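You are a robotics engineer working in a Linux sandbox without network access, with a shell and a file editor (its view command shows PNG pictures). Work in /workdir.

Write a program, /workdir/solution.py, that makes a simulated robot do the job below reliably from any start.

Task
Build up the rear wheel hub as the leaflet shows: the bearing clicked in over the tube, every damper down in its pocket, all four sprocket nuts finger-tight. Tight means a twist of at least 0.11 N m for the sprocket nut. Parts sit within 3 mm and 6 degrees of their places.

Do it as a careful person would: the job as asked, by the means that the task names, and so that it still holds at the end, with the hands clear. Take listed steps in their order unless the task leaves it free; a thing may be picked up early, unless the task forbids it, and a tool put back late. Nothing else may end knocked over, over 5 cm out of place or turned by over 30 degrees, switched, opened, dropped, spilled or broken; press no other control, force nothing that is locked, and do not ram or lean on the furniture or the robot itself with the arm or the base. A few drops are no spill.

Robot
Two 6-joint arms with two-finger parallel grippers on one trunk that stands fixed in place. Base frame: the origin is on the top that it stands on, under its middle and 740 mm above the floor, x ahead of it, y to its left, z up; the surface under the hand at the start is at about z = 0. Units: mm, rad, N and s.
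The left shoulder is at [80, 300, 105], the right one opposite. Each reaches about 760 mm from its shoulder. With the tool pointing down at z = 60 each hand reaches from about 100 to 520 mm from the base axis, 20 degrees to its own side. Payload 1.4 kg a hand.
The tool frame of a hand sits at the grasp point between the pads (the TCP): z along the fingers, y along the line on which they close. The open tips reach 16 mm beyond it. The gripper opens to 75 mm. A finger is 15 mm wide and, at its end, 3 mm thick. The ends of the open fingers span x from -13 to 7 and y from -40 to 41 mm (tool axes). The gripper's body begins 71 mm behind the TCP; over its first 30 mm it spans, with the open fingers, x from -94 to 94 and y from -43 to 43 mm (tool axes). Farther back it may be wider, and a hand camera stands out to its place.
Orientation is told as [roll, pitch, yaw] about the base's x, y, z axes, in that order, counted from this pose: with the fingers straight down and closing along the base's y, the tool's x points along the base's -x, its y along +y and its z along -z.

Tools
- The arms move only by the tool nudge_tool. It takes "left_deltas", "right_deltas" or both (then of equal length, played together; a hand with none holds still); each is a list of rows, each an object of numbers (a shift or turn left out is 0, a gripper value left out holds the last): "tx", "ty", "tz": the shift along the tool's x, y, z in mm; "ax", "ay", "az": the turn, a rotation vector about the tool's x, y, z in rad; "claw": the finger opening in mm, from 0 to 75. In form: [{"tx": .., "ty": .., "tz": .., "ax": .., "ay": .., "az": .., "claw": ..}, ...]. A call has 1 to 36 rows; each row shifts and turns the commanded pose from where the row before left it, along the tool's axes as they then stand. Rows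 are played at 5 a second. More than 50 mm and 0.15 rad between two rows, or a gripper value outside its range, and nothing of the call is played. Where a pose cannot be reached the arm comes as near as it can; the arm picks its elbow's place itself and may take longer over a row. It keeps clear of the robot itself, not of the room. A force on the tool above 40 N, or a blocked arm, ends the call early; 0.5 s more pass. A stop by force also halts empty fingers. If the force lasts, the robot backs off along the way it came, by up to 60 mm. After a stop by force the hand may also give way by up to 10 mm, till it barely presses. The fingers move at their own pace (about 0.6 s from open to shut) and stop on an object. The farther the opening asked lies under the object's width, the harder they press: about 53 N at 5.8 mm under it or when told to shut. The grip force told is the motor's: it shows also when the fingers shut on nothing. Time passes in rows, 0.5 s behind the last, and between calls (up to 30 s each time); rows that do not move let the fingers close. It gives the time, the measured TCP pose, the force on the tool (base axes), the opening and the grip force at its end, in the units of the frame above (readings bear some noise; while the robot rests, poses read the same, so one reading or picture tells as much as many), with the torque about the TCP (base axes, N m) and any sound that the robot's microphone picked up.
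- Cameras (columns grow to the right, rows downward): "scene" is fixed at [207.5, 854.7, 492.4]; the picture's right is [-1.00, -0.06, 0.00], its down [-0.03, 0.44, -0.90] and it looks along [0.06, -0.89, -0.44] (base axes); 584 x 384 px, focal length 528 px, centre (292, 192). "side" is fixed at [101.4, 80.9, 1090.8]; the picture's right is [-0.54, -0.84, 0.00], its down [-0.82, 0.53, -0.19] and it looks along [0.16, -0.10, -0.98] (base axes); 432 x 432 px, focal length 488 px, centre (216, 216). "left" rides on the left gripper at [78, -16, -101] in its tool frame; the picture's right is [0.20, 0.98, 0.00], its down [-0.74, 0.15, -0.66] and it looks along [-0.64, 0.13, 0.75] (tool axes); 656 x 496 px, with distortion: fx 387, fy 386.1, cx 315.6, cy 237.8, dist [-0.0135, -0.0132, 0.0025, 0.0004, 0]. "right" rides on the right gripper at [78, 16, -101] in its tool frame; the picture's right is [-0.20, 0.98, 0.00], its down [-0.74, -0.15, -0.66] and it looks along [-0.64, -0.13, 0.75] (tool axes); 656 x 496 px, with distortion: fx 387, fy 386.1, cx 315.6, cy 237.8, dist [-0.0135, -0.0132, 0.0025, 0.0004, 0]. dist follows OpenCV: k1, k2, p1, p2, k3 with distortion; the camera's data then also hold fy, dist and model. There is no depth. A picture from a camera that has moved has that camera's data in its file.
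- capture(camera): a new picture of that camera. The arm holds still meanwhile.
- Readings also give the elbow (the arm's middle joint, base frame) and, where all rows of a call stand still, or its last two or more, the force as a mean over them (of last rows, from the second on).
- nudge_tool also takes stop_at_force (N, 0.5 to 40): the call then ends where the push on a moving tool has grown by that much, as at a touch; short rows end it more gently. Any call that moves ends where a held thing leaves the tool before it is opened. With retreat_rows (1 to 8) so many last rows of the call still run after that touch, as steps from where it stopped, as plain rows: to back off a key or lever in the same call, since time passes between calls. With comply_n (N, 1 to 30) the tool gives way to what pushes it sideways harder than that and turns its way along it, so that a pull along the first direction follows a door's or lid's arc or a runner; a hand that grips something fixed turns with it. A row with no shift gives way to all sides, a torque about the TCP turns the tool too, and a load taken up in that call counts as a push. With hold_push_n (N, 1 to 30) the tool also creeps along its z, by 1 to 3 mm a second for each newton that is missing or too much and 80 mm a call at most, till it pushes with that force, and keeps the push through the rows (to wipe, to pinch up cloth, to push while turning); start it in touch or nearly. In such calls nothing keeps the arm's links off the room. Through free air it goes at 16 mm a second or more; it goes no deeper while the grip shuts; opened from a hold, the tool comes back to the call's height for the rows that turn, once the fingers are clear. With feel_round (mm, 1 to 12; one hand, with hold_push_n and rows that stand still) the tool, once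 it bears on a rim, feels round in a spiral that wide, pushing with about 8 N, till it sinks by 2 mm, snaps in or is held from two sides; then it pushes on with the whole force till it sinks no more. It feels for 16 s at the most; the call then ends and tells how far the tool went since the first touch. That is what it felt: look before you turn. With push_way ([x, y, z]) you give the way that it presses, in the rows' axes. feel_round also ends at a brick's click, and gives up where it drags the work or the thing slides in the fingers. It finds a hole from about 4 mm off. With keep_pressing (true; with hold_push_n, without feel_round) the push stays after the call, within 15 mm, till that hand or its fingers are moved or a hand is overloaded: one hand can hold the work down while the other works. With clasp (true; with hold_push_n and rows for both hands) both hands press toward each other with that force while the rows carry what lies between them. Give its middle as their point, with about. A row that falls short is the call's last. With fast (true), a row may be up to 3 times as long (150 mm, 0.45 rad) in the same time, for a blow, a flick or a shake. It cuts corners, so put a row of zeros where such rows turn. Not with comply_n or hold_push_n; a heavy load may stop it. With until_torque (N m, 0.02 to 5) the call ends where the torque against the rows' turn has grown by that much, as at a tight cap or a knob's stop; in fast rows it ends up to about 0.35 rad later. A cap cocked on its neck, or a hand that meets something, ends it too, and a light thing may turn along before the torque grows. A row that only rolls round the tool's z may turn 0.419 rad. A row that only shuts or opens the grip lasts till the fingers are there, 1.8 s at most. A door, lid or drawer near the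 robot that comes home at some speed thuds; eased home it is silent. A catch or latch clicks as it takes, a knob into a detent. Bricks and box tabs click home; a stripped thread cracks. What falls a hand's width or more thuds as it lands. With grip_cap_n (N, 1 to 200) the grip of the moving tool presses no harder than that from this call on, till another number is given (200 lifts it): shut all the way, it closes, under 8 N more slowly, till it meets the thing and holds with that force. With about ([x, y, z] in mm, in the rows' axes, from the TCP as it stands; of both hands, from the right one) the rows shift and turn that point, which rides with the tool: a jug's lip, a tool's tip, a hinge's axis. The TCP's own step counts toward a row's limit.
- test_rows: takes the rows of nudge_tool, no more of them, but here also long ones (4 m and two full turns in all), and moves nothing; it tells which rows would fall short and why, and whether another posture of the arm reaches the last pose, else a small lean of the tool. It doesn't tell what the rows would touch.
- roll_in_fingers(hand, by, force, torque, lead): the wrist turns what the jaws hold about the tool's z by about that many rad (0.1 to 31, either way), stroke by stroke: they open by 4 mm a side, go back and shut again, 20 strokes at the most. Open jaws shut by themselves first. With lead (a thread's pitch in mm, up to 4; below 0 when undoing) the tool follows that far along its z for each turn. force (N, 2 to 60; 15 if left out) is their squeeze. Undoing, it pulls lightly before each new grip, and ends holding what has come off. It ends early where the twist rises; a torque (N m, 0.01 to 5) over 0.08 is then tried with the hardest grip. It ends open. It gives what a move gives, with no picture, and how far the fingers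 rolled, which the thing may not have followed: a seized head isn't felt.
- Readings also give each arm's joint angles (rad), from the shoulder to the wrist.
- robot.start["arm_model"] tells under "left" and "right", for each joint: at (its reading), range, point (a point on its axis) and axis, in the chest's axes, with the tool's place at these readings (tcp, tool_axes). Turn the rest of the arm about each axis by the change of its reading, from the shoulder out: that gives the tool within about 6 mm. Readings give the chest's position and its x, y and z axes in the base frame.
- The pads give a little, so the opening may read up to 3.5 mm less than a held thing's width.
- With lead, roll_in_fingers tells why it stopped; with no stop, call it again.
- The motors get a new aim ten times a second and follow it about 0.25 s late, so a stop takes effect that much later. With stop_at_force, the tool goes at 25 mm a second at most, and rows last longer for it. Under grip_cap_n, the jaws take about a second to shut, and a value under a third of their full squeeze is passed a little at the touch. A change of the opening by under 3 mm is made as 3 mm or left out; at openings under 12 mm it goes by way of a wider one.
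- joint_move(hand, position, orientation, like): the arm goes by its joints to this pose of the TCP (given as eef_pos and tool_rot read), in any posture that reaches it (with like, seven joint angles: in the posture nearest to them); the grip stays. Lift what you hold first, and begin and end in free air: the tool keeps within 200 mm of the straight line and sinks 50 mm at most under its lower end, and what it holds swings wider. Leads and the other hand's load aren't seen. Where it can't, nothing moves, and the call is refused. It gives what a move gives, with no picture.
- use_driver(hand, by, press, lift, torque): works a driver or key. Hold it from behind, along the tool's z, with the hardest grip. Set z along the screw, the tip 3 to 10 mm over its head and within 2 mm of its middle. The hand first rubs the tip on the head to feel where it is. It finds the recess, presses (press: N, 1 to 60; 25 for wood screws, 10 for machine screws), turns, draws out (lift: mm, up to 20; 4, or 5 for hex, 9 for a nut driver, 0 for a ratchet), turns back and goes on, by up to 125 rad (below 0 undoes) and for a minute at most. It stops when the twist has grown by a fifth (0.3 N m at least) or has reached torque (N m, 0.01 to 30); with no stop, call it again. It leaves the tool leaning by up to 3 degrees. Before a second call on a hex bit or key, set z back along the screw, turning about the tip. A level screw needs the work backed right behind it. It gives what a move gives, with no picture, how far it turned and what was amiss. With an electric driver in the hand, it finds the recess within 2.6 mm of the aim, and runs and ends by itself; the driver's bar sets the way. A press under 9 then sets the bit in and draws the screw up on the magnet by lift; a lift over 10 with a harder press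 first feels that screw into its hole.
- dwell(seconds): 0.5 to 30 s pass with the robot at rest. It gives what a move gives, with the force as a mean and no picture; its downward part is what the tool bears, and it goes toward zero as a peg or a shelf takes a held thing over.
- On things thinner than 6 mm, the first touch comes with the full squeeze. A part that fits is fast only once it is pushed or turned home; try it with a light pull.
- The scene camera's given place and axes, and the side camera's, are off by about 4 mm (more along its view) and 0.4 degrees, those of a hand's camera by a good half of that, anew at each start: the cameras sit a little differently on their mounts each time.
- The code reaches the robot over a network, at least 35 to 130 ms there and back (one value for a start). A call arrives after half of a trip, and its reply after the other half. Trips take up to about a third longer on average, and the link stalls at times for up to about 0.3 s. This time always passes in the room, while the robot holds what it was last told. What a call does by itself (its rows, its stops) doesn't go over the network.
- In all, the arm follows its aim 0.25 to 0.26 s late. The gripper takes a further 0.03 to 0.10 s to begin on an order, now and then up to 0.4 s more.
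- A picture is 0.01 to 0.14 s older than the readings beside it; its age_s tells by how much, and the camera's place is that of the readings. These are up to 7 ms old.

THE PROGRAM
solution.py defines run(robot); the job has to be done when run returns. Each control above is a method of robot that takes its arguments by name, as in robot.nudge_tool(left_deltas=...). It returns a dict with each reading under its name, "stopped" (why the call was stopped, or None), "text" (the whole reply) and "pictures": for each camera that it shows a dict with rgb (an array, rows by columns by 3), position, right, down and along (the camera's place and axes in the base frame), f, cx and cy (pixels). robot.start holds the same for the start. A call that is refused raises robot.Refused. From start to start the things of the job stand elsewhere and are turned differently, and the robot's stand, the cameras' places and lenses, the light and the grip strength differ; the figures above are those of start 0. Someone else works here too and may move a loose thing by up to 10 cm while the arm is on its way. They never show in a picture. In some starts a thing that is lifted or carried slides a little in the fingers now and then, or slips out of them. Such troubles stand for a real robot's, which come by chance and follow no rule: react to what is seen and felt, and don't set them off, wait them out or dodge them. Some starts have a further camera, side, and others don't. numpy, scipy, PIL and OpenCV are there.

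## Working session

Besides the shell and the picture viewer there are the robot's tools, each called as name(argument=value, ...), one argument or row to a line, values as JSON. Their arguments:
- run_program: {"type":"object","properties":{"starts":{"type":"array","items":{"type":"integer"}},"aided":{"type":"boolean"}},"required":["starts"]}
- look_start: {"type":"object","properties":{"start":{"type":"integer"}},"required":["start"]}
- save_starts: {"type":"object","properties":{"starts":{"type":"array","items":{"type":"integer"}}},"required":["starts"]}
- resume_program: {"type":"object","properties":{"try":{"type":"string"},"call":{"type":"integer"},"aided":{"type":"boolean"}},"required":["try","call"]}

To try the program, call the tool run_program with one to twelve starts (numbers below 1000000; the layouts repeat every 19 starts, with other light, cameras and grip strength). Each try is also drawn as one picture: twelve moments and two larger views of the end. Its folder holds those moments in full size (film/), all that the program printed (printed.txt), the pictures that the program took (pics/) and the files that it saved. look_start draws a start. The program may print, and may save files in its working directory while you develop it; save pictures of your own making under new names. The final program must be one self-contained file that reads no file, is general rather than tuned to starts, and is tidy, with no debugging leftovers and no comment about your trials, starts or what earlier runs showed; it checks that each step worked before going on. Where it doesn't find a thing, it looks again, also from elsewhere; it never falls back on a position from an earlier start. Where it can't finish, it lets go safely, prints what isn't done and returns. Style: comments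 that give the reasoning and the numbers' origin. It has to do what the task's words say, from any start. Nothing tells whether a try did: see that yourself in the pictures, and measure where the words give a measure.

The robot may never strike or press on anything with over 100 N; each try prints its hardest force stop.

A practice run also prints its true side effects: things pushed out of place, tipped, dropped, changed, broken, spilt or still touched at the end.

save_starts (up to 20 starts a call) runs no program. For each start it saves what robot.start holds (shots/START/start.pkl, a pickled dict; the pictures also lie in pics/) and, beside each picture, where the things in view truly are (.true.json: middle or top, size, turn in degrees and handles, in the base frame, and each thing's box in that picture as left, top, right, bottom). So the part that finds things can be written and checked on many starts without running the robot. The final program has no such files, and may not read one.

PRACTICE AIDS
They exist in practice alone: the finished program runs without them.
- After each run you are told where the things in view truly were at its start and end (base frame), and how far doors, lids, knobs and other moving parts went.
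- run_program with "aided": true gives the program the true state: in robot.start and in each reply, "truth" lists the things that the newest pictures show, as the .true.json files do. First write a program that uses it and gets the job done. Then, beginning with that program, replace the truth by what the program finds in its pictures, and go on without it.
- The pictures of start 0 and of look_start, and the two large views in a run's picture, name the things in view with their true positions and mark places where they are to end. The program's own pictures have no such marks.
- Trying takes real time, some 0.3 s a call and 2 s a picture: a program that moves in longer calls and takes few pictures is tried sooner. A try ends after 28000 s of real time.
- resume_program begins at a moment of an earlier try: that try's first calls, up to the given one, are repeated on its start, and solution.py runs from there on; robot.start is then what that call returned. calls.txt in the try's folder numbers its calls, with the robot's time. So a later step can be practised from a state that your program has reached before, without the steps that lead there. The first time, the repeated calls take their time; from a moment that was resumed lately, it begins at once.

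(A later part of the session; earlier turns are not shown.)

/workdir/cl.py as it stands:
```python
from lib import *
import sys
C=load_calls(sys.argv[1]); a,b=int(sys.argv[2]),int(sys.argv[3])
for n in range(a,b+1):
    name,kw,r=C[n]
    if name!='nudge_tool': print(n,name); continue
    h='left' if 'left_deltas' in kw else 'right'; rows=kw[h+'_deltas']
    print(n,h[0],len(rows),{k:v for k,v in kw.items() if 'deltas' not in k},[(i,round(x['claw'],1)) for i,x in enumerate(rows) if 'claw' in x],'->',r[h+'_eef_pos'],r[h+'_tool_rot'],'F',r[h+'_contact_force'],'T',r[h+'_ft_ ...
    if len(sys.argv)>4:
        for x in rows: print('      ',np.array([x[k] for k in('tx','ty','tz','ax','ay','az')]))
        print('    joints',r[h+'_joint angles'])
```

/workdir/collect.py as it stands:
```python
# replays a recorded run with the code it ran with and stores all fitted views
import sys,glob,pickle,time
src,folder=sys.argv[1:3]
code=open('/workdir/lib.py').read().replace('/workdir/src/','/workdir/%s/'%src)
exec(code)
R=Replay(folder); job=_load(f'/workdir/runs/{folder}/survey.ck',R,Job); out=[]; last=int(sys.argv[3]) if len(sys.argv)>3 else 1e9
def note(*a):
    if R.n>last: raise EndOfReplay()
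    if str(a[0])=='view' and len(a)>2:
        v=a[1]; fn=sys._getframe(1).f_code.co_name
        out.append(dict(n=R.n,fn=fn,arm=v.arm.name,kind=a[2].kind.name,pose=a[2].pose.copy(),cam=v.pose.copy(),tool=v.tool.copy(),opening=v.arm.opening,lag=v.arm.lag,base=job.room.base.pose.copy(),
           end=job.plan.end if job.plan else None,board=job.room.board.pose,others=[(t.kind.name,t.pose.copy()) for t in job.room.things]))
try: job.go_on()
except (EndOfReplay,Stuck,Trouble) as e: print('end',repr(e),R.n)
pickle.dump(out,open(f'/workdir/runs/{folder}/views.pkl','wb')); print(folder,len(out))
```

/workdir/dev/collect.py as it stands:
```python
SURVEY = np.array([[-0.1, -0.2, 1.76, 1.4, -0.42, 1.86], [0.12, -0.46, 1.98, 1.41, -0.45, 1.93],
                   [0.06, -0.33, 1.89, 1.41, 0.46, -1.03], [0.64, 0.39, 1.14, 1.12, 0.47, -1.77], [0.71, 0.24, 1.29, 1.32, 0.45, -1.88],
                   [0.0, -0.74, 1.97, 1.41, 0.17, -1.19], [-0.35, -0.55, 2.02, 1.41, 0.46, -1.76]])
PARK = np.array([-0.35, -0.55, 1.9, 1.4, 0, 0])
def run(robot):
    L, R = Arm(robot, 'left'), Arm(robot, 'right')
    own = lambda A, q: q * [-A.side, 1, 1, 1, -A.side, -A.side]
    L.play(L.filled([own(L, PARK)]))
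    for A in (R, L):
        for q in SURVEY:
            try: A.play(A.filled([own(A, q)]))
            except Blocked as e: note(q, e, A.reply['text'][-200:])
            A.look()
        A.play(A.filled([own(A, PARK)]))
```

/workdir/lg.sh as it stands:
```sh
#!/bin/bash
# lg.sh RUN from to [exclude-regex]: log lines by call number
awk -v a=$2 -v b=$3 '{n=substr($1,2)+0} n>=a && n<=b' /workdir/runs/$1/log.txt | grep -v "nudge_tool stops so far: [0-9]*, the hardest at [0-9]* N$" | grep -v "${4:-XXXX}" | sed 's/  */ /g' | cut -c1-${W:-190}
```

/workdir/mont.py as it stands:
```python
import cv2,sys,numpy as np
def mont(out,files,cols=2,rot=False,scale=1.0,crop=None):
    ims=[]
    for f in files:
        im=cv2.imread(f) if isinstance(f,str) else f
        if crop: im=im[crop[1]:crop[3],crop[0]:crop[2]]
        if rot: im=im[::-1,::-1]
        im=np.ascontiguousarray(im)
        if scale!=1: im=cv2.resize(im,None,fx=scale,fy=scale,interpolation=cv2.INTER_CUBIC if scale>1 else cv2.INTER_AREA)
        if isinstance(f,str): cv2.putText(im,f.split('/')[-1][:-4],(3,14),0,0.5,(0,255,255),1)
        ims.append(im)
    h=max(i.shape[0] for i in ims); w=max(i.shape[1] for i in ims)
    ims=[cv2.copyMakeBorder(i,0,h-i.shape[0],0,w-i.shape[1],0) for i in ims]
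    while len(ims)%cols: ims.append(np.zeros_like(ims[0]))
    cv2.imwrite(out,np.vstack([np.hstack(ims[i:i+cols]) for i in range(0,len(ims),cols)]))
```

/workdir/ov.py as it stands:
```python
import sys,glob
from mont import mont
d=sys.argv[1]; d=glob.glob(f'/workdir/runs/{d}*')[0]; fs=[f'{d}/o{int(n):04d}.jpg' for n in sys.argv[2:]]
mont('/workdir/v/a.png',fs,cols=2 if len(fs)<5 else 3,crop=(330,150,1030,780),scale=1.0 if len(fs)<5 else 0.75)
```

View /workdir/v/a.png

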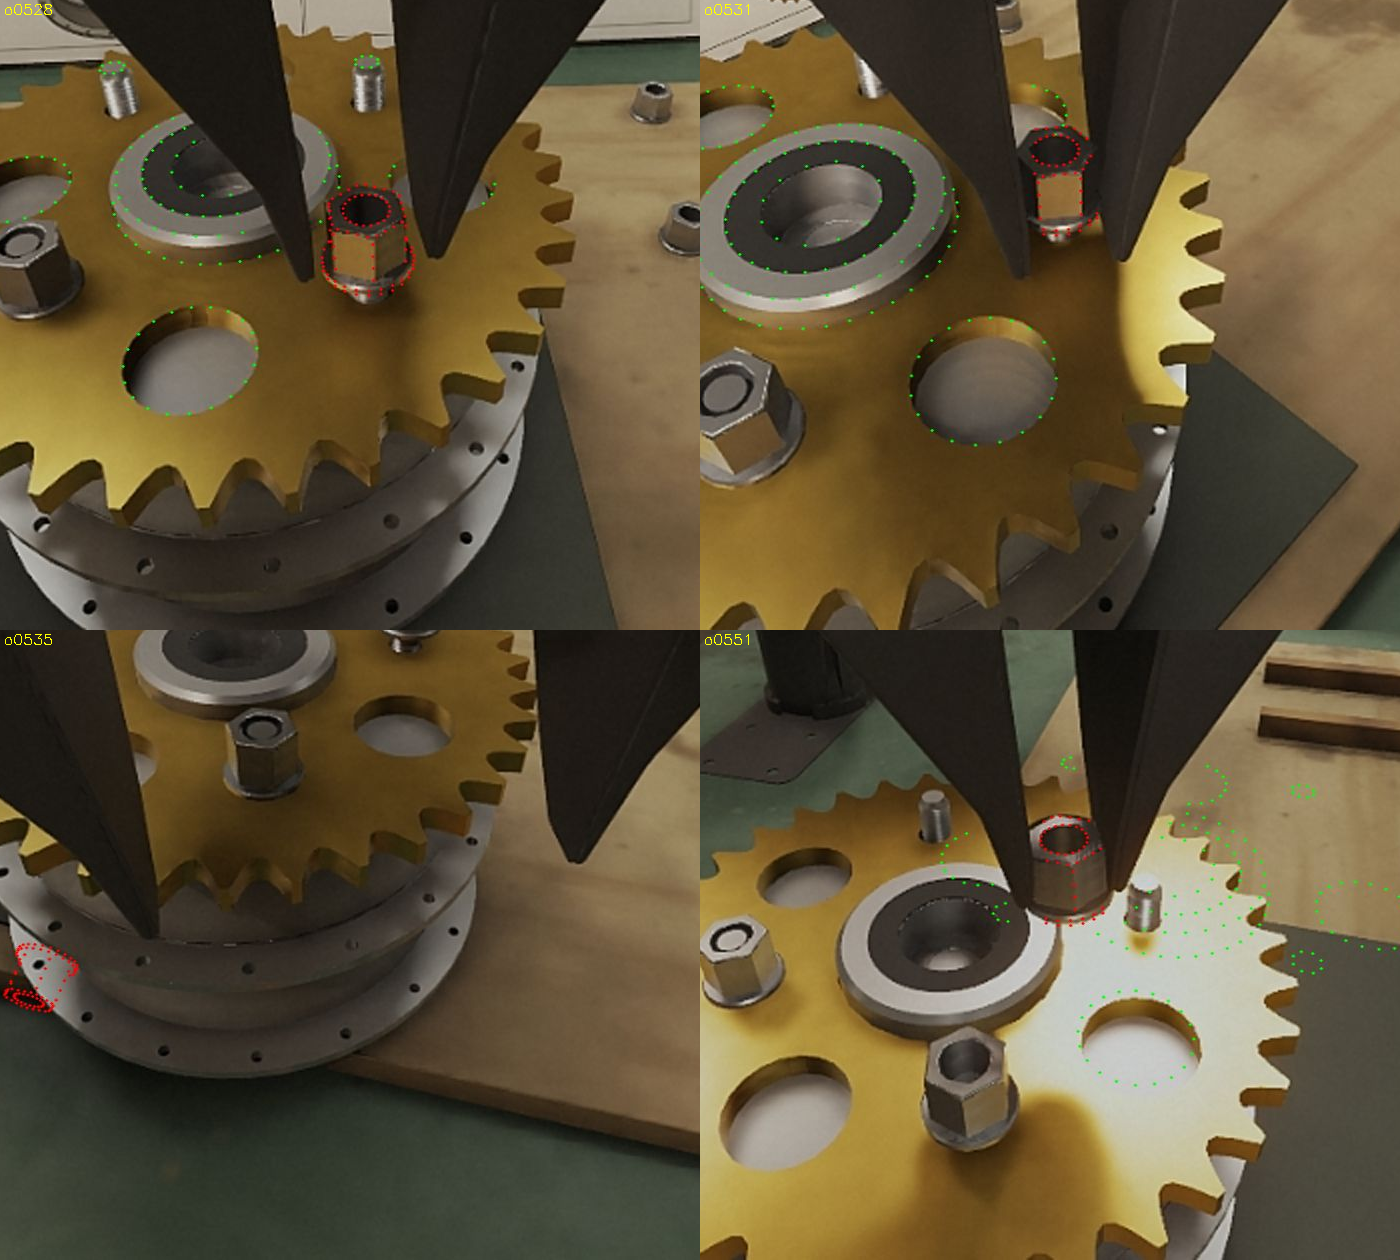

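```bash
cd /workdir; for s in 56 57 44; do echo == $s; grep -h "trim\|stopped\|PLAN\|out of reach" runs/036_start$s/log.txt | sed 's/  */ /g' | cut -c1-150 | head -60; done
```

```text
== 56
[32 472s] PLAN tube [189. 86. 22.] 0 left lean -8 cost 1.9 True [ 0. 0. 78.]
[48 519s] trim [-0.89 -0.53 1.03]
[74 598s] PLAN bearing [153. -29. 7.] 0 left lean -8 cost 2.72 True [ 0. 0. 72.]
[88 622s] trim [-0.71 -0.1 1. ]
[104 656s] PLAN damper [ 383. -157. 23.] 0 right lean 0 cost 2.78 True [ -0. -38. 80.]
[120 690s] trim [ 2.77 2.12 -1.62]
[136 723s] PLAN damper [ 484. -207. 23.] 0 right lean -16 cost 3.4 True [38. 0. 80.]
[151 749s] trim [ 0.53 -0.13 -2.87]
[169 788s] PLAN damper [ 278. -323. 19.] 29 right lean -8 cost 4.0 True [-38. 0. 80.]
[181 820s] > nudge_tool right hand out of reach, approached as far as the arm can: row 1 (row 1: the arm can't take that pose from this posture; short
[182 823s] PLAN damper [ 273. -325. 23.] 24 right lean -16 cost 4.17 True [-38. 0. 80.]
[201 929s] PLAN damper [ 278. -323. 19.] 29 right lean -16 cost 5.16 True [-38. 0. 80.]
[265 1312s] PLAN damper [ 283. -326. 20.] 53 right lean -16 cost 6.36 True [-38. 0. 80.]
[282 1351s] trim [-6.44 8.71 6.3 ]
[313 1538s] PLAN damper [504. 3. 19.] 36 left lean -60 cost 10.53 False [150. -60. 13.]
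[319 1573s] PLAN damper [503. 2. 17.] 28 left lean -45 cost 6.3 False [150. 0. 10.]
[323 1583s] PLAN damper [504. 0. 16.] 21 right lean -45 cost 6.78 False [150. 60. 10.]
[333 1624s] PLAN damper [503. 4. 20.] 36 right lean -60 cost 10.63 False [150. 60. 16.]
[351 1671s] PLAN damper [150. 60. 10.] 0 left lean -8 cost 2.29 True [ 0. 38. 80.]
[367 1701s] trim [-1.05 0.09 0.4 ]
[383 1734s] PLAN carrier [292. 217. 33.] 0 left lean -8 cost 1.96 True [ 0. 0. 89.]
[399 1761s] trim [-1.28 0.76 2.9 ]
[407 1786s] PLAN sprocket [405. 328. 29.] 0 left lean -8 cost 2.85 True [ 0. 0. 44.]
[425 1820s] trim [-2.59 -1.23 2.58]
[433 1837s] PLAN nut [ 240. -149. 19.] 0 left lean -12 cost 5.38 True [-32. -32. 48.]
[448 1867s] trim [-1.65 1.03 1.43]
[486 2261s] > nudge_tool stopped in row 3 (left hand): the torque grew by the amount asked; the commanded pose is now the measured one
[501 2311s] PLAN nut [ 451. -337. 7.] 0 right lean -12 cost 6.62 True [ 32. -32. 48.]
[519 2343s] trim [-6.52 6.72 7.15]
[535 2458s] PLAN nut [470. -98. 19.] 0 right lean -16 cost 6.9 True [ 32. -32. 48.]
[565 2587s] trim [-7.26 7.43 7.08]
[656 3091s] trim [-4.28 1.64 4.98]
[740 3565s] PLAN nut [ 170. -160. 6.] 0 right lean -4 cost 3.66 True [ 32. -32. 48.]
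[755 3597s] trim [-1.64 -3.49 4.74]
[845 4101s] > nudge_tool right hand out of reach, approached as far as the arm can: row 2 (row 2: joint 4 at its end (1 is at the shoulder); short by 
[848 4124s] > nudge_tool stops so far: 1, the hardest at 55 N / stopped in row 9 (right hand): the force on the tool passed its limit at 55 N (the rea
[848 4124s] TROUBLE stopped in row 9 (right hand): the force on the tool passed its limit at 55 N (the readings are from after the stop); the commande
[852 4153s] > nudge_tool stops so far: 2, the hardest at 56 N / stopped in row 5 (right hand): the force on the tool passed its limit at 56 N (the rea
[852 4153s] TROUBLE stopped in row 5 (right hand): the force on the tool passed its limit at 56 N (the readings are from after the stop); the commande
== 57
[32 357s] PLAN tube [226. 52. 33.] 0 right lean -8 cost 2.33 True [ 0. 0. 78.]
[45 407s] trim [-1.72 1.18 1.06]
[69 470s] PLAN bearing [158. 15. 6.] 0 right lean -8 cost 2.79 True [ 0. 0. 72.]
[85 497s] trim [-1.15 0.85 1.2 ]
[102 539s] PLAN damper [ 345. -271. 23.] 0 right lean -8 cost 2.32 True [ -0. -38. 80.]
[109 563s] PLAN damper [ 441. -334. 23.] 0 right lean -8 cost 2.39 True [-38. 0. 80.]
[125 595s] trim [-3.3 0.55 -0.09]
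[141 631s] PLAN damper [ 365. -211. 23.] 0 right lean -8 cost 2.32 True [ -0. -38. 80.]
[154 653s] trim [0.14 1.71 2.12]
[170 688s] PLAN damper [ 486. -144. 21.] 0 right lean -8 cost 3.51 True [ 0. 38. 80.]
[187 717s] trim [0.95 1.73 3.62]
[205 757s] PLAN damper [459. 36. 21.] 0 right lean -16 cost 4.83 False [ 330. -200. 22.]
[224 797s] PLAN damper [ 290. -140. 22.] 0 right lean -8 cost 2.78 True [38. 0. 80.]
[238 823s] trim [-0.88 -0.81 4.53]
[254 857s] PLAN carrier [290. 171. 33.] 0 left lean -12 cost 2.32 True [ 0. 0. 89.]
[269 886s] trim [ 2.57 -0.63 1.76]
[277 905s] PLAN sprocket [403. 282. 29.] 0 left lean -8 cost 3.03 True [ 0. 0. 44.]
[291 935s] trim [ 0.95 -1.53 3.77]
[303 971s] PLAN nut [ 398. -130. 19.] 0 right lean -4 cost 3.65 True [ 32. -32. 48.]
[323 1005s] trim [-0.81 -1.94 3.45]
[361 1457s] > nudge_tool stopped in row 3 (right hand): the torque grew by the amount asked; the commanded pose is now the measured one
[379 1532s] > nudge_tool stopped in row 2 (right hand): the torque grew by the amount asked; the commanded pose is now the measured one
[388 1555s] PLAN nut [ 205. -105. 7.] 0 left lean -12 cost 5.91 True [-32. -32. 48.]
[409 1588s] trim [-6.07 0.56 1.41]
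[432 1741s] > nudge_tool stopped in row 11 (left hand): the held thing left the tool; the commanded pose is now the measured one
[432 1741s] TROUBLE stopped in row 11 (left hand): the held thing left the tool; the commanded pose is now the measured one
[451 1913s] > nudge_tool stopped in row 16 (left hand): the torque grew by the amount asked; the commanded pose is now the measured one
[462 1943s] PLAN nut [ 447. -206. 19.] 0 right lean -12 cost 6.55 True [32. 32. 48.]
[479 1973s] trim [-0.79 -2.26 0.41]
[525 2369s] > nudge_tool stopped in row 12 (right hand): the torque grew by the amount asked; the commanded pose is now the measured one
[536 2401s] PLAN nut [ 248. -335. 18.] 0 right lean -20 cost 9.67 True [-32. 32. 48.]
[553 2435s] trim [-1.1 -0.36 0.96]
[611 2925s] > nudge_tool stopped in row 3 (right hand): the torque grew by the amount asked; the commanded pose is now the measured one
[626 2973s] PLAN collar [ 269. -273. 23.] 0 right lean -16 cost 2.8 True [ 0. 0. 47.]
[642 3000s] trim [-0.54 1.16 -0.15]
== 44
[32 364s] PLAN tube [ 176. -122. 22.] 0 left lean -8 cost 2.23 True [ 0. 0. 78.]
[46 415s] trim [ 0.85 -1.26 0.23]
[72 500s] PLAN bearing [ 224. -172. 19.] 0 right lean -8 cost 2.89 True [ 0. 0. 72.]
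[88 535s] trim [-0.09 3.31 1.14]
[105 581s] PLAN damper [ 302. -112. 23.] 0 right lean -8 cost 2.38 True [-38. 0. 80.]
[120 613s] trim [0.23 3.52 1.72]
[136 648s] PLAN damper [ 411. -217. 21.] 0 right lean -8 cost 2.44 True [ -0. -38. 80.]
[151 674s] trim [ 1.98 -0.12 0.11]
[167 712s] PLAN damper [ 411. -305. 21.] 0 right lean -16 cost 3.24 True [38. 0. 80.]
[182 737s] trim [1.67 2. 0.49]
[200 774s] PLAN damper [ 429. -101. 22.] 0 right lean -16 cost 3.43 True [ 0. 38. 80.]
[216 804s] trim [ 1.31 0.72 -1.01]
[234 848s] PLAN carrier [291. 210. 33.] 0 left lean -8 cost 1.99 True [ 0. 0. 89.]
[288 987s] PLAN carrier [150. -80. 21.] 0 left lean -12 cost 2.07 True [ 0. 0. 89.]
[339 1101s] PLAN carrier [150. -80. 21.] 0 right lean -12 cost 2.29 True [ 0. 0. 89.]
[355 1131s] trim [0.47 1.81 4.38]
[461 1384s] PLAN sprocket [407. 318. 29.] 0 left lean -8 cost 2.87 True [ 0. 0. 44.]
[479 1420s] trim [ 0.45 -1.93 2.94]
[487 1440s] PLAN nut [173. 13. 6.] 0 right lean -4 cost 3.64 True [-32. 32. 48.]
[506 1476s] trim [-2.59 1.71 -0.22]
[544 1884s] > nudge_tool stopped in row 18 (right hand): the torque grew by the amount asked; the commanded pose is now the measured one
[555 1916s] PLAN nut [438. 158. 19.] 0 left lean -4 cost 3.97 True [32. 32. 48.]
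[572 1951s] trim [-1.05 -0.3 2.06]
[607 2297s] > nudge_tool stopped in row 27 (left hand): the torque grew by the amount asked; the commanded pose is now the measured one
[620 2342s] PLAN nut [ 503. -201. 7.] 0 right lean -16 cost 7.03 True [-32. -32. 48.]
[639 2375s] trim [-2.37 2.33 -0.76]
[686 2789s] > nudge_tool stopped in row 4 (right hand): the torque grew by the amount asked; the commanded pose is now the measured one
[693 2814s] PLAN nut [505. -29. 8.] 100 left lean -126 cost 37.75 False [150. 0. 8.]
[704 2847s] PLAN nut [504. -28. 7.] 99 right lean 24 cost 30.73 False [150. 60. 7.]
[904 3503s] PLAN nut [504. -29. 7.] 100 right lean -12 cost 28.09 False [150. 60. 7.]
[921 3564s] PLAN nut [504. -28. 7.] 100 right lean -30 cost 31.05 False [150. 60. 7.]
[1168 4460s] PLAN nut [505. -29. 7.] 99 right lean 30 cost 30.53 False [150. 60. 7.]
```

```bash
cd /workdir; W=420 ./lg.sh 036_start56 169 282 "  at \[" | head -70; python3 cl.py 036_start56 174 186
```

```text
[169 787s] checkpoint left9
[169 788s] PLAN damper [ 278. -323. 19.] 29 right lean -8 cost 4.0 True [-38. 0. 80.]
[174 795s] see damper 129 0.65 True False [-5.04 1.42 1.84 -4.74 -3.93 6.9 ] z -0.78
[180 814s] took damper 0.0 [ 2.08 1.8 -0.78 -6.34 6.83 6.46]
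[180 814s] TROUBLE the fingers didn't close on the damper as they should
[181 820s] > nudge_tool right hand out of reach, approached as far as the arm can: row 1 (row 1: the arm can't take that pose from this posture; short by 0.0 mm and 0.052 rad)
[181 820s] TROUBLE the right hand can't get there
[182 823s] PLAN damper [ 273. -325. 23.] 24 right lean -16 cost 4.17 True [-38. 0. 80.]
[185 826s] see damper -45 0.33 False False [-0.59 -1.43 2.61 -3.86 -3.49 -2.58] z -3.36
[185 826s] TROUBLE the damper isn't where it was
[189 843s] seek ['damper'] right [ 172. -351. 227.] []
[192 870s] seek ['damper'] right [ 291. -363. 232.] []
[195 890s] seek ['damper'] right [ 305. -172. 215.] []
[198 899s] seek ['damper'] right [ 314. -326. 244.] []
[201 928s] seek ['damper'] right [ 120. -499. 220.] [('damper', array([ 283., -326., 20.]), 53)]
[201 929s] PLAN damper [ 278. -323. 19.] 29 right lean -16 cost 5.16 True [-38. 0. 80.]
[204 947s] see damper 13 0.44 False False [19.69 1.23 0.4 -4.06 7.9 -8.12] z -15.8
[204 947s] TROUBLE the damper isn't where it was
[208 959s] seek ['damper'] right [ 330. -297. 257.] []
[211 988s] seek ['damper'] right [ 133. -307. 208.] []
[214 1008s] seek ['damper'] right [ 319. -321. 232.] []
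[217 1016s] seek ['damper'] right [ 172. -219. 222.] []
[220 1037s] seek ['damper'] right [ 112. -340. 208.] []
[223 1056s] seek ['damper'] right [ 303. -323. 229.] []
[226 1089s] seek ['damper'] right [ 306. -390. 215.] []
[231 1145s] seek ['damper'] left [100. -95. 250.] []
[234 1174s] seek ['damper'] left [190. 447. 259.] []
[237 1185s] seek ['damper'] left [386. -59. 266.] []
[242 1196s] seek ['damper'] right [ 335. -267. 211.] []
[247 1226s] seek ['damper'] left [380. 156. 257.] []
[252 1247s] seek ['damper'] right [ 281. -220. 232.] []
[257 1263s] seek ['damper'] left [269. 396. 241.] []
[262 1284s] seek ['damper'] right [ 105. -400. 200.] []
[265 1311s] seek ['damper'] right [ 384. -270. 196.] [('damper', array([504., 4., 18.]), 37)]
[265 1312s] PLAN damper [ 283. -326. 20.] 53 right lean -16 cost 6.36 True [-38. 0. 80.]
[268 1327s] see damper 227 0.75 True False [ 1.96 0.3 -0.9 1.66 3.14 -0.89] z -17.12
[275 1335s] took damper 28.3 [-0.02 -0.03 -0.18 0.56 -0.02 0.63]
[277 1339s] held damper 0.62 185 0.7 [-0.34 -0.64 -0.34 -0.62 -0.91 2.18] 28.3
[277 1339s] onward True 3.76 [-38. 0. 80.] 0
[280 1347s] held damper 0.68 220 0.75 [ 0.13 0.15 0.35 0.18 -0.2 0.15] 28.3
[280 1347s] base hub 0.77 112 [ 0.01 -0.19 0.32 2.13 1.32 1.05]
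[282 1350s] held damper 0.66 214 0.75 [ 0.1 0.16 0.11 0.09 -0.14 0.01] 28.3
[282 1351s] base hub 0.75 110 [-0.01 -0.1 -0.02 -1.32 0.35 0.91]
[282 1351s] trim [-6.44 8.71 6.3 ]
174 capture
175 r 4 {} [(0, 43.7)] -> [251.4, -341.3, 54.7] [0.431, -0.328, 0.485] F [1.2, -1.1, -0.1] T [0.05, -0.01, 0.01] w 43.7 0.1 
176 r 1 {} [] -> [251.6, -341.8, 54.8] [0.436, -0.323, 0.485] F [-0.5, 0.8, -0.2] T [0.0, -0.03, 0.01] w 43.7 0.0 
177 r 5 {} [] -> [252.4, -333.1, 36.6] [0.429, -0.311, 0.491] F [0.6, -0.6, 1.2] T [-0.01, 0.01, 0.02] w 43.7 0.0 
178 r 1 {} [] -> [251.4, -331.9, 35.5] [0.436, -0.316, 0.48] F [2.3, -1.4, -0.7] T [-0.01, 0.03, 0.02] w 43.7 0.2 
179 r 1 {} [] -> [252.4, -332.0, 36.2] [0.433, -0.318, 0.484] F [-1.7, 0.7, -0.7] T [0.01, -0.04, -0.01] w 43.7 0.0 
180 r 2 {} [(0, 0.0)] -> [246.2, -325.3, 42.9] [0.48, -0.306, 0.456] F [-0.3, -2.4, 13.3] T [0.06, -0.18, 0.01] w 0.0 43.2 
181 r 2 {} [(0, 10.0)] -> [245.4, -324.4, 44.8] [0.487, -0.306, 0.449] F [-0.8, 0.3, 0.9] T [0.0, 0.0, -0.02] w 10.1 0.0 
182 r 4 {} [] -> [252.1, -343.7, 57.2] [0.491, -0.305, 0.445] F [-0.3, 0.5, -1.5] T [-0.03, -0.04, -0.04] w 10.1 0.1 
183 test_rows
184 r 6 {} [(2, 75.0)] -> [271.8, -348.7, 66.9] [0.476, -0.244, 0.01] F [-0.6, 1.3, -0.7] T [-0.02, 0.04, 0.02] w 74.5 0.0 
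185 capture
186 r 4 {} [] -> [266.9, -358.9, 87.4] [0.478, -0.246, 0.005] F [0.5, 0.3, -1.7] T [-0.01, -0.02, -0.02] w 74.5 0.1 
```

```bash
cd /workdir; cat tr.py | head -30; python3 tr.py | grep -i "damper\|^==\|start" | head -100; python3 ov.py 036_start56 174 185 204 268
```

```text
import json,glob,numpy as np
def truth(s):
    out={}
    for f in glob.glob(f'/workdir/shots/{s}/pics/*.true.json'):
        for t in json.load(open(f))['things']:
            out[(t['name'],tuple(t['centre']))]=t
    return sorted(out.values(),key=lambda t:t['name'])
if __name__=='__main__':
  for s in range(19):
    print('---',s)
    short={'black rubber damper':'D','sprocket nut':'N','long distance tube':'TUBE','sprocket carrier':'CAR','gold sprocket':'SPR','short black axle collar':'COL','orange wheel bearing':'BRG','rear wheel hub':'HUB','hub parts board':'BOARD'}
    l=[]
    for t in truth(s):
        if t['name'] in short:
            l.append('%s(%d,%d,%d y%d%s)'%(short[t['name']],*t['centre'],t.get('yaw',0),' t%d'%t['tilt'] if t.get('tilt') else ''))
        elif 'shirt' not in t['name']: l.append(str(t))
    print(' '.join(l))
```

View /workdir/v/a.png

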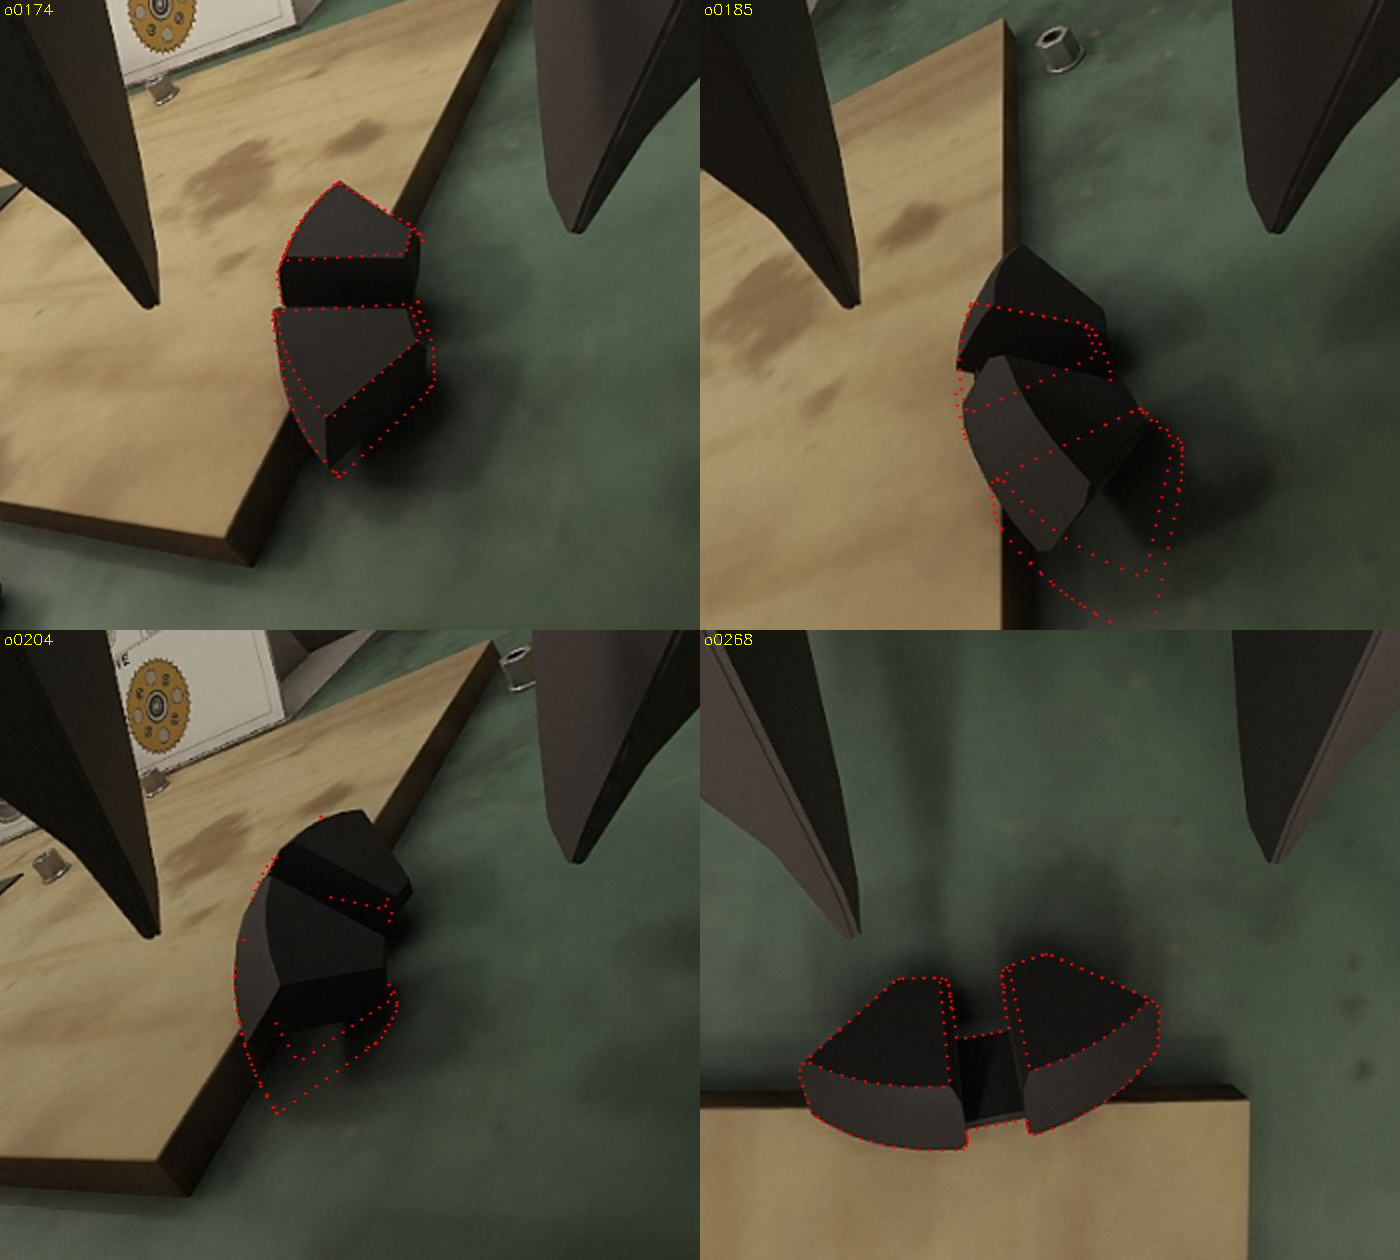

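```bash
cd /workdir; for s in 42 44 48 56 57; do echo == $s; grep -h " see " runs/036_start$s/log.txt | sed 's/  */ /g' | grep -v "carrier\|sprocket" | awk '{printf "%s%s %s %s %s %s | ", $1,$4,$5,$6,substr($7,1,1),substr($8,1,1)}'; echo; done; (for s in 42 44 48 56 57; do python3 collect.py src_036 036_start$s > v/col$s.txt 2>&1 & done; wait) > /dev/null 2>&1 &
nproc; python3 - <<'E'
from mont import mont
mont('/workdir/v/a.png',['/workdir/runs/036_start44/o%04d.jpg'%n for n in (698,707,909)]+['/workdir/runs/036_start44/o%04d.jpg'%n for n in (246,)],cols=2,crop=(330,150,1030,780))
E
```

```text
== 42
[43tube 105 0.74 T T | [59tube 58 0.61 T T | [76tube 112 0.79 T T | [114bearing 224 0.77 T T | [147damper 198 0.79 T T | [179damper 126 0.65 T T | [210damper 219 0.76 T T | [241damper 197 0.76 T T | [272damper 67 0.53 F F | [279damper 96 0.57 T F | [283damper 57 0.52 F F | 
== 44
[35tube 94 0.71 T T | [77bearing 214 0.77 T T | [108damper 231 0.85 T T | [139damper 209 0.73 T T | [170damper 145 0.69 T T | [205damper 209 0.82 T T | [492nut 63 0.73 T T | [560nut 63 0.71 T T | [625nut 75 0.79 T T | [698nut 32 0.55 F T | [707nut 4 0.42 F T | [909nut 17 0.52 F T | [924nut 9 0.46 F T | [1171nut 2 0.41 F T | 
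== 48
[100tube 19 0.47 F T | [128tube -15 0.32 F T | [137tube 23 0.49 F T | [146tube -16 0.34 F T | [153tube -17 0.34 F T | [162tube 90 0.71 T T | [203bearing 269 0.83 T F | [234damper 243 0.85 T T | [268damper 107 0.57 T F | [303damper 56 0.49 F T | [310damper 52 0.48 F T | [342damper -77 0.27 F F | [372damper -8 0.38 F F | [437damper 83 0.54 F F | [444damper 103 0.58 T F | [461damper 172 0.72 T T | 
== 56
[35tube 97 0.75 T T | [77bearing 255 0.86 T T | [109damper 302 0.89 T T | [139damper 203 0.81 T T | [174damper 129 0.65 T F | [185damper -45 0.33 F F | [204damper 13 0.44 F F | [268damper 227 0.75 T F | [318damper 114 0.64 T F | [322damper 87 0.55 T F | [328damper 70 0.67 T F | [336damper 89 0.83 T F | [356damper 176 0.68 T T | [436nut 64 0.75 T T | [506nut 95 0.86 T T | [538nut 68 0.76 T T | [743nut 83 0.8 T T | 
== 57
[35tube 119 0.81 T T | [72bearing 247 0.82 T T | [105damper -138 0.18 F T | [112damper 225 0.75 T T | [144damper 183 0.69 T T | [173damper 154 0.69 T T | [210damper 269 0.85 T T | [227damper 187 0.77 T T | [308nut 51 0.66 T T | [393nut 81 0.82 T T | [467nut 61 0.71 T T | [539nut 62 0.74 T T | [629collar 124 0.87 T T | 
2
```

View /workdir/v/a.png

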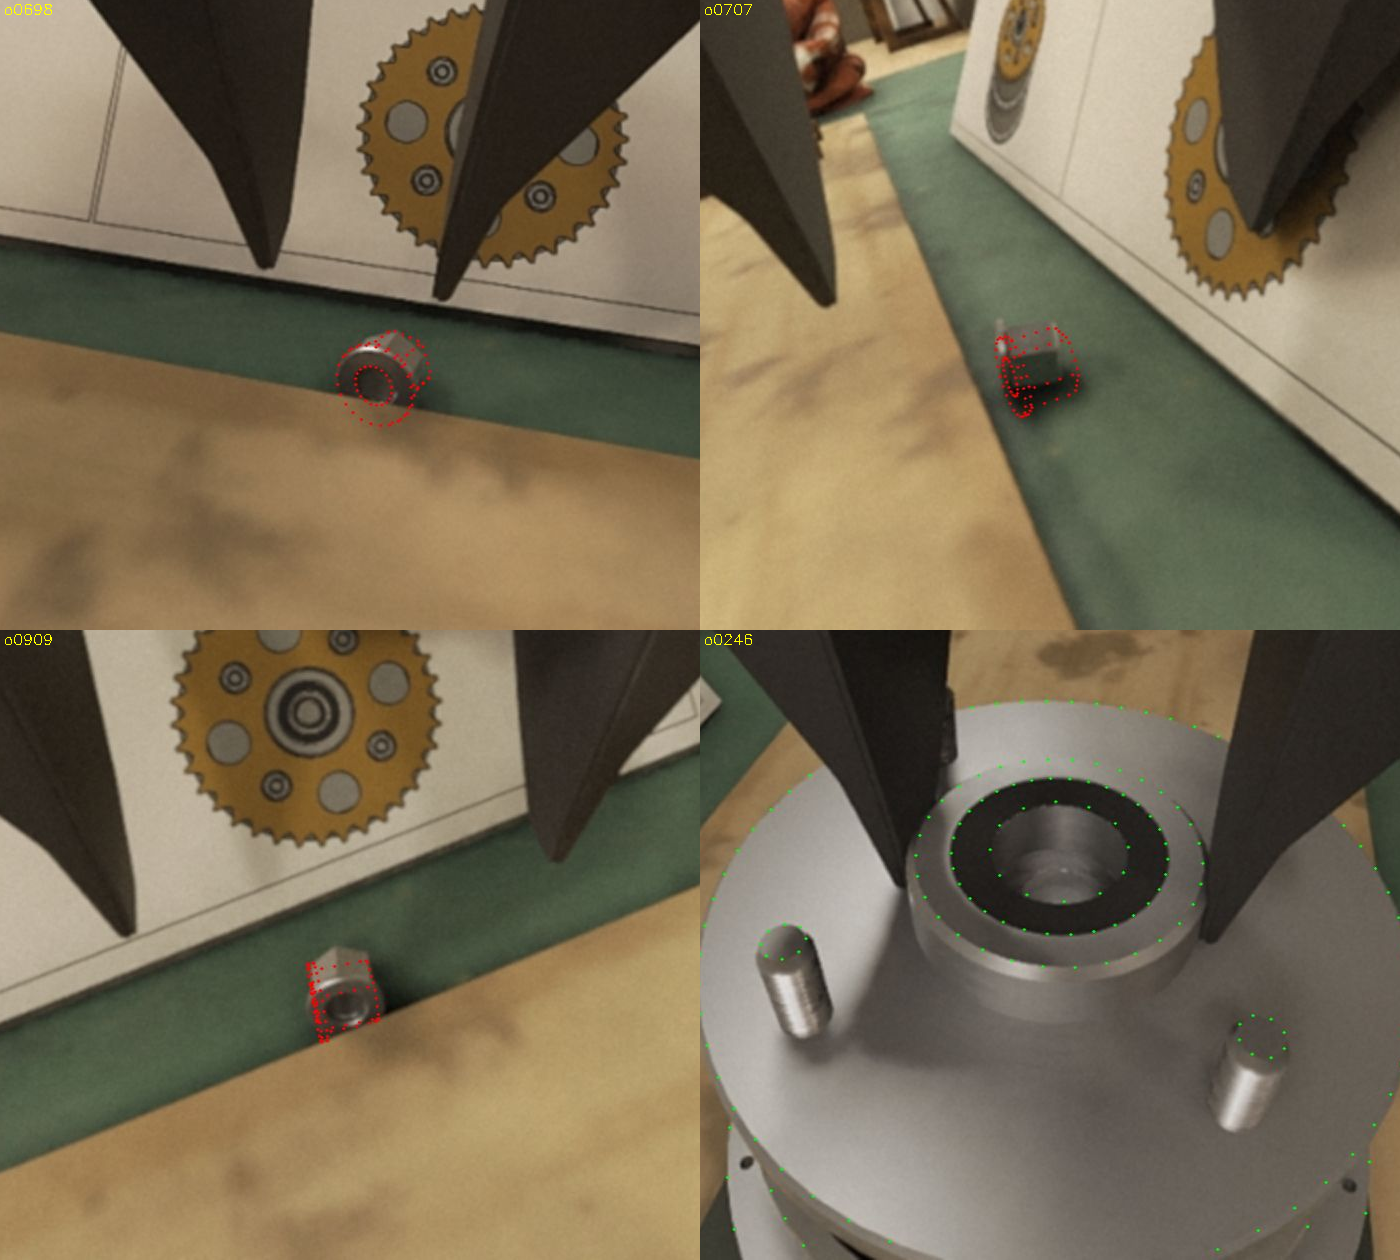

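```bash
cd /workdir; ./lg.sh 036_start44 234 461 "  at \[" | cut -c1-150 | head -90
```

```text
[234 848s] checkpoint left7
[234 848s] PLAN carrier [291. 210. 33.] 0 left lean -8 cost 1.99 True [ 0. 0. 89.]
[237 854s] see carrier 0.8 121.83 [-0. -0.09 -0.07 0.64 0.83 0.11]
[241 863s] took carrier 49.3 [ 0.07 0.15 -0.06 0.14 -0.16 -0.26]
[243 868s] held carrier 0.76 446 0.81 [ 0.12 -0.12 0.12 0.09 0.03 -0.37] 49.3
[243 868s] onward True 1.41 [ 0. 0. 89.] 0
[246 875s] held carrier 0.72 361 0.73 [ 0.01 0.27 0.06 0.23 -0.07 -0.07] 49.3
[246 875s] base hub 0.81 7 [-0. 0. -0. -0.19 -1.17 -0.11]
[246 875s] base hub 0.8 7 [-0.01 0.01 -0. -0.17 -1.12 -0.11]
[246 875s] TROUBLE the hub isn't where it was
[253 893s] seek ['hub'] right [ 207. -139. 230.] [('hub', array([321., 50., 49.]), 0)]
[253 893s] onward True 1.38 [ 0. 0. 89.] 0
[258 904s] held carrier 0.76 470 0.83 [-0.02 -0.15 -0.08 -0.18 0.13 0.15] 49.3
[258 904s] base hub 0.88 9 [-0.01 -0.01 -0.01 1.54 -0.74 -0.11]
[258 904s] base hub 0.88 9 [-0.01 -0.01 -0.01 1.54 -0.74 -0.1 ]
[258 904s] TROUBLE the hub isn't where it was
[265 923s] seek ['hub'] right [ 200. -131. 235.] []
[268 931s] seek ['hub'] right [ 473. -104. 252.] [('hub', array([320., 49., 48.]), 0)]
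[268 931s] onward True 1.3 [ 0. 0. 89.] 0
[273 945s] held carrier 0.76 461 0.82 [ 0.01 0.14 0.14 0.14 -0.01 -0.05] 49.3
[273 945s] base hub 0.79 6 [-0.03 -0. -0.01 2.83 0.9 -0.17]
[273 945s] base hub 0.0 0 [-0.54 -0.57 0. 6.59 1.66 -0.91]
[273 945s] TROUBLE the hub isn't where it was
[280 963s] seek ['hub'] right [ 304. -164. 226.] [('hub', array([322., 49., 50.]), 0)]
[280 964s] onward False inf [150. -80. 21.] 0
[288 987s] PLAN carrier [150. -80. 21.] 0 left lean -12 cost 2.07 True [ 0. 0. 89.]
[291 990s] see carrier 0.74 115.46 [-0.29 0.07 0.09 -0.99 0.17 2.97]
[295 995s] took carrier 49.3 [ 0.08 0.09 -0.08 -0.21 -0.15 -0.59]
[297 999s] held carrier 0.75 412 0.77 [ 0.23 -0.22 -0.21 -0.4 -0. 0.55] 49.3
[297 999s] onward True 1.47 [ 0. 0. 89.] 0
[300 1006s] held carrier 0.73 449 0.81 [ 0.11 -0.08 -0.03 -0.05 -0.04 0.03] 49.3
[300 1006s] base hub 0.76 10 [-0.01 -0. 0.01 -0.35 -0.21 0.01]
[300 1006s] base hub 0.76 10 [-0.01 -0. 0.01 -0.36 -0.21 0.01]
[300 1006s] TROUBLE the hub isn't where it was
[307 1022s] seek ['hub'] right [ 267. -168. 201.] [('hub', array([321., 51., 49.]), 0)]
[307 1022s] onward True 1.49 [ 0. 0. 89.] 0
[312 1034s] held carrier 0.76 452 0.81 [-0.04 0.16 -0.06 0.13 0.01 -0.02] 49.3
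[312 1034s] base hub 0.84 10 [ 0.01 0.01 -0.01 2.38 -1.09 0.06]
[312 1034s] base hub 0.84 10 [ 0. 0.01 -0.01 2.34 -1.08 0.04]
[312 1034s] TROUBLE the hub isn't where it was
[319 1051s] seek ['hub'] right [ 229. -137. 240.] [('hub', array([322., 50., 51.]), 0)]
[319 1051s] onward True 1.48 [ 0. 0. 89.] 0
[324 1064s] held carrier 0.74 451 0.81 [-0.03 0.05 0.09 0.08 0.01 0. ] 49.3
[324 1064s] base hub 0.9 10 [ 0.03 0.02 0.02 1.53 -0.75 0.12]
[324 1064s] base hub 0.87 10 [ 0.01 0.01 0. 1.46 -0.75 0.07]
[324 1064s] TROUBLE the hub isn't where it was
[331 1081s] seek ['hub'] right [ 176. -118. 213.] [('hub', array([322., 50., 50.]), 0)]
[331 1082s] onward False inf [150. -80. 21.] 0
[339 1101s] PLAN carrier [150. -80. 21.] 0 right lean -12 cost 2.29 True [ 0. 0. 89.]
[344 1110s] see carrier 0.82 135.11 [ 0. -0.08 0. -0.54 2.64 1.43]
[348 1117s] took carrier 49.7 [-0.05 -0.14 -0.05 0.29 0.37 0.55]
[350 1121s] held carrier 0.63 341 0.7 [ 0.18 -0.29 0.1 -3.47 -0.07 -0.4 ] 49.7
[350 1121s] onward True 1.67 [ 0. 0. 89.] 0
[353 1128s] held carrier 0.75 364 0.73 [-0.06 -0.1 -0.13 -0.6 -0.06 0.56] 49.7
[353 1128s] base hub 0.71 23 [-0.03 0. -0.22 -1.43 0.77 0.54]
[355 1131s] held carrier 0.75 376 0.74 [ 0.04 -0.03 -0.01 -0.07 -0.02 0.12] 49.7
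[355 1131s] base hub 0.67 26 [-0.07 -0.01 -0.02 -0.22 0.4 0.98]
[355 1131s] trim [0.47 1.81 4.38]
[357 1136s] held carrier 0.79 372 0.73 [ 0.08 -0.01 0. -0.03 -0.05 0.07] 49.7
[357 1136s] base hub 0.64 18 [-0.08 -0.06 -0.03 -0.43 0.12 0.81]
[357 1136s] stands [-0.56 0.37 0.24 -0.09 -0.41 -5.56] lag 0.4 [3.9, 3.7, -2.3]
[359 1141s] held carrier 0.79 390 0.75 [ 0.06 -0.25 0.09 -0.14 -0.01 0.05] 49.7
[359 1142s] base hub 0.63 21 [-0.36 -0.05 -0.02 0.34 -0.21 1.18]
[359 1142s] stands [ 0.13 0.2 0.05 -0.46 -1. -13.62] lag 1.72 [6.6, 7.7, -1.0]
[363 1149s] base hub 0.84 11 [-0.01 -0.02 0.02 -0.66 -0.44 0.11]
[363 1149s] base hub 0.84 11 [-0.01 -0.02 0.02 -0.66 -0.44 0.11]
[363 1149s] TROUBLE the hub isn't where it was
[369 1162s] seek ['hub'] left [210. 132. 238.] []
[372 1169s] seek ['hub'] left [346. 131. 269.] []
[377 1183s] seek ['hub'] right [140. 122. 241.] []
[380 1191s] seek ['hub'] right [410. -6. 231.] []
[385 1202s] seek ['hub'] left [312. 205. 244.] []
[390 1214s] seek ['hub'] right [276. 42. 259.] []
[395 1225s] seek ['hub'] left [ 66. 131. 240.] []
[400 1235s] seek ['hub'] right [ 239. -387. 254.] []
[405 1249s] seek ['hub'] left [431. 259. 216.] []
[408 1257s] seek ['hub'] left [205. 434. 252.] []
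[413 1270s] seek ['hub'] right [ 284. -496. 252.] []
[416 1278s] seek ['hub'] right [324. -81. 254.] []
[419 1284s] seek ['hub'] right [ 164. -146. 241.] []
[424 1295s] seek ['hub'] left [391. 504. 252.] []
[429 1307s] seek ['hub'] right [ 336. -413. 220.] []
[434 1319s] seek ['hub'] left [387. 236. 274.] []
[439 1332s] seek ['hub'] right [ 105. -486. 222.] []
[444 1342s] seek ['hub'] left [454. 83. 261.] []
[447 1350s] seek ['hub'] left [233. 314. 236.] []
[452 1360s] seek ['hub'] right [ 386. -214. 228.] []
[455 1370s] seek ['hub'] right [ 66. 111. 230.] []
[458 1378s] seek ['hub'] right [ 177. -153. 259.] []
[461 1383s] base hub 0.47 15 [ 0.01 0.01 0.02 3.77 -2.39 0.64]
```

```bash
cd /workdir; python3 - <<'E'
from mont import mont
import glob
fs=['/workdir/runs/036_start44/o%04d.jpg'%n for n in (246,355)]+['/workdir/runs/036_start56/o0399.jpg','/workdir/runs/036_start57/o0269.jpg']
mont('/workdir/v/a.png',fs,cols=2,scale=0.55)
E
```

```text
(no output)
```

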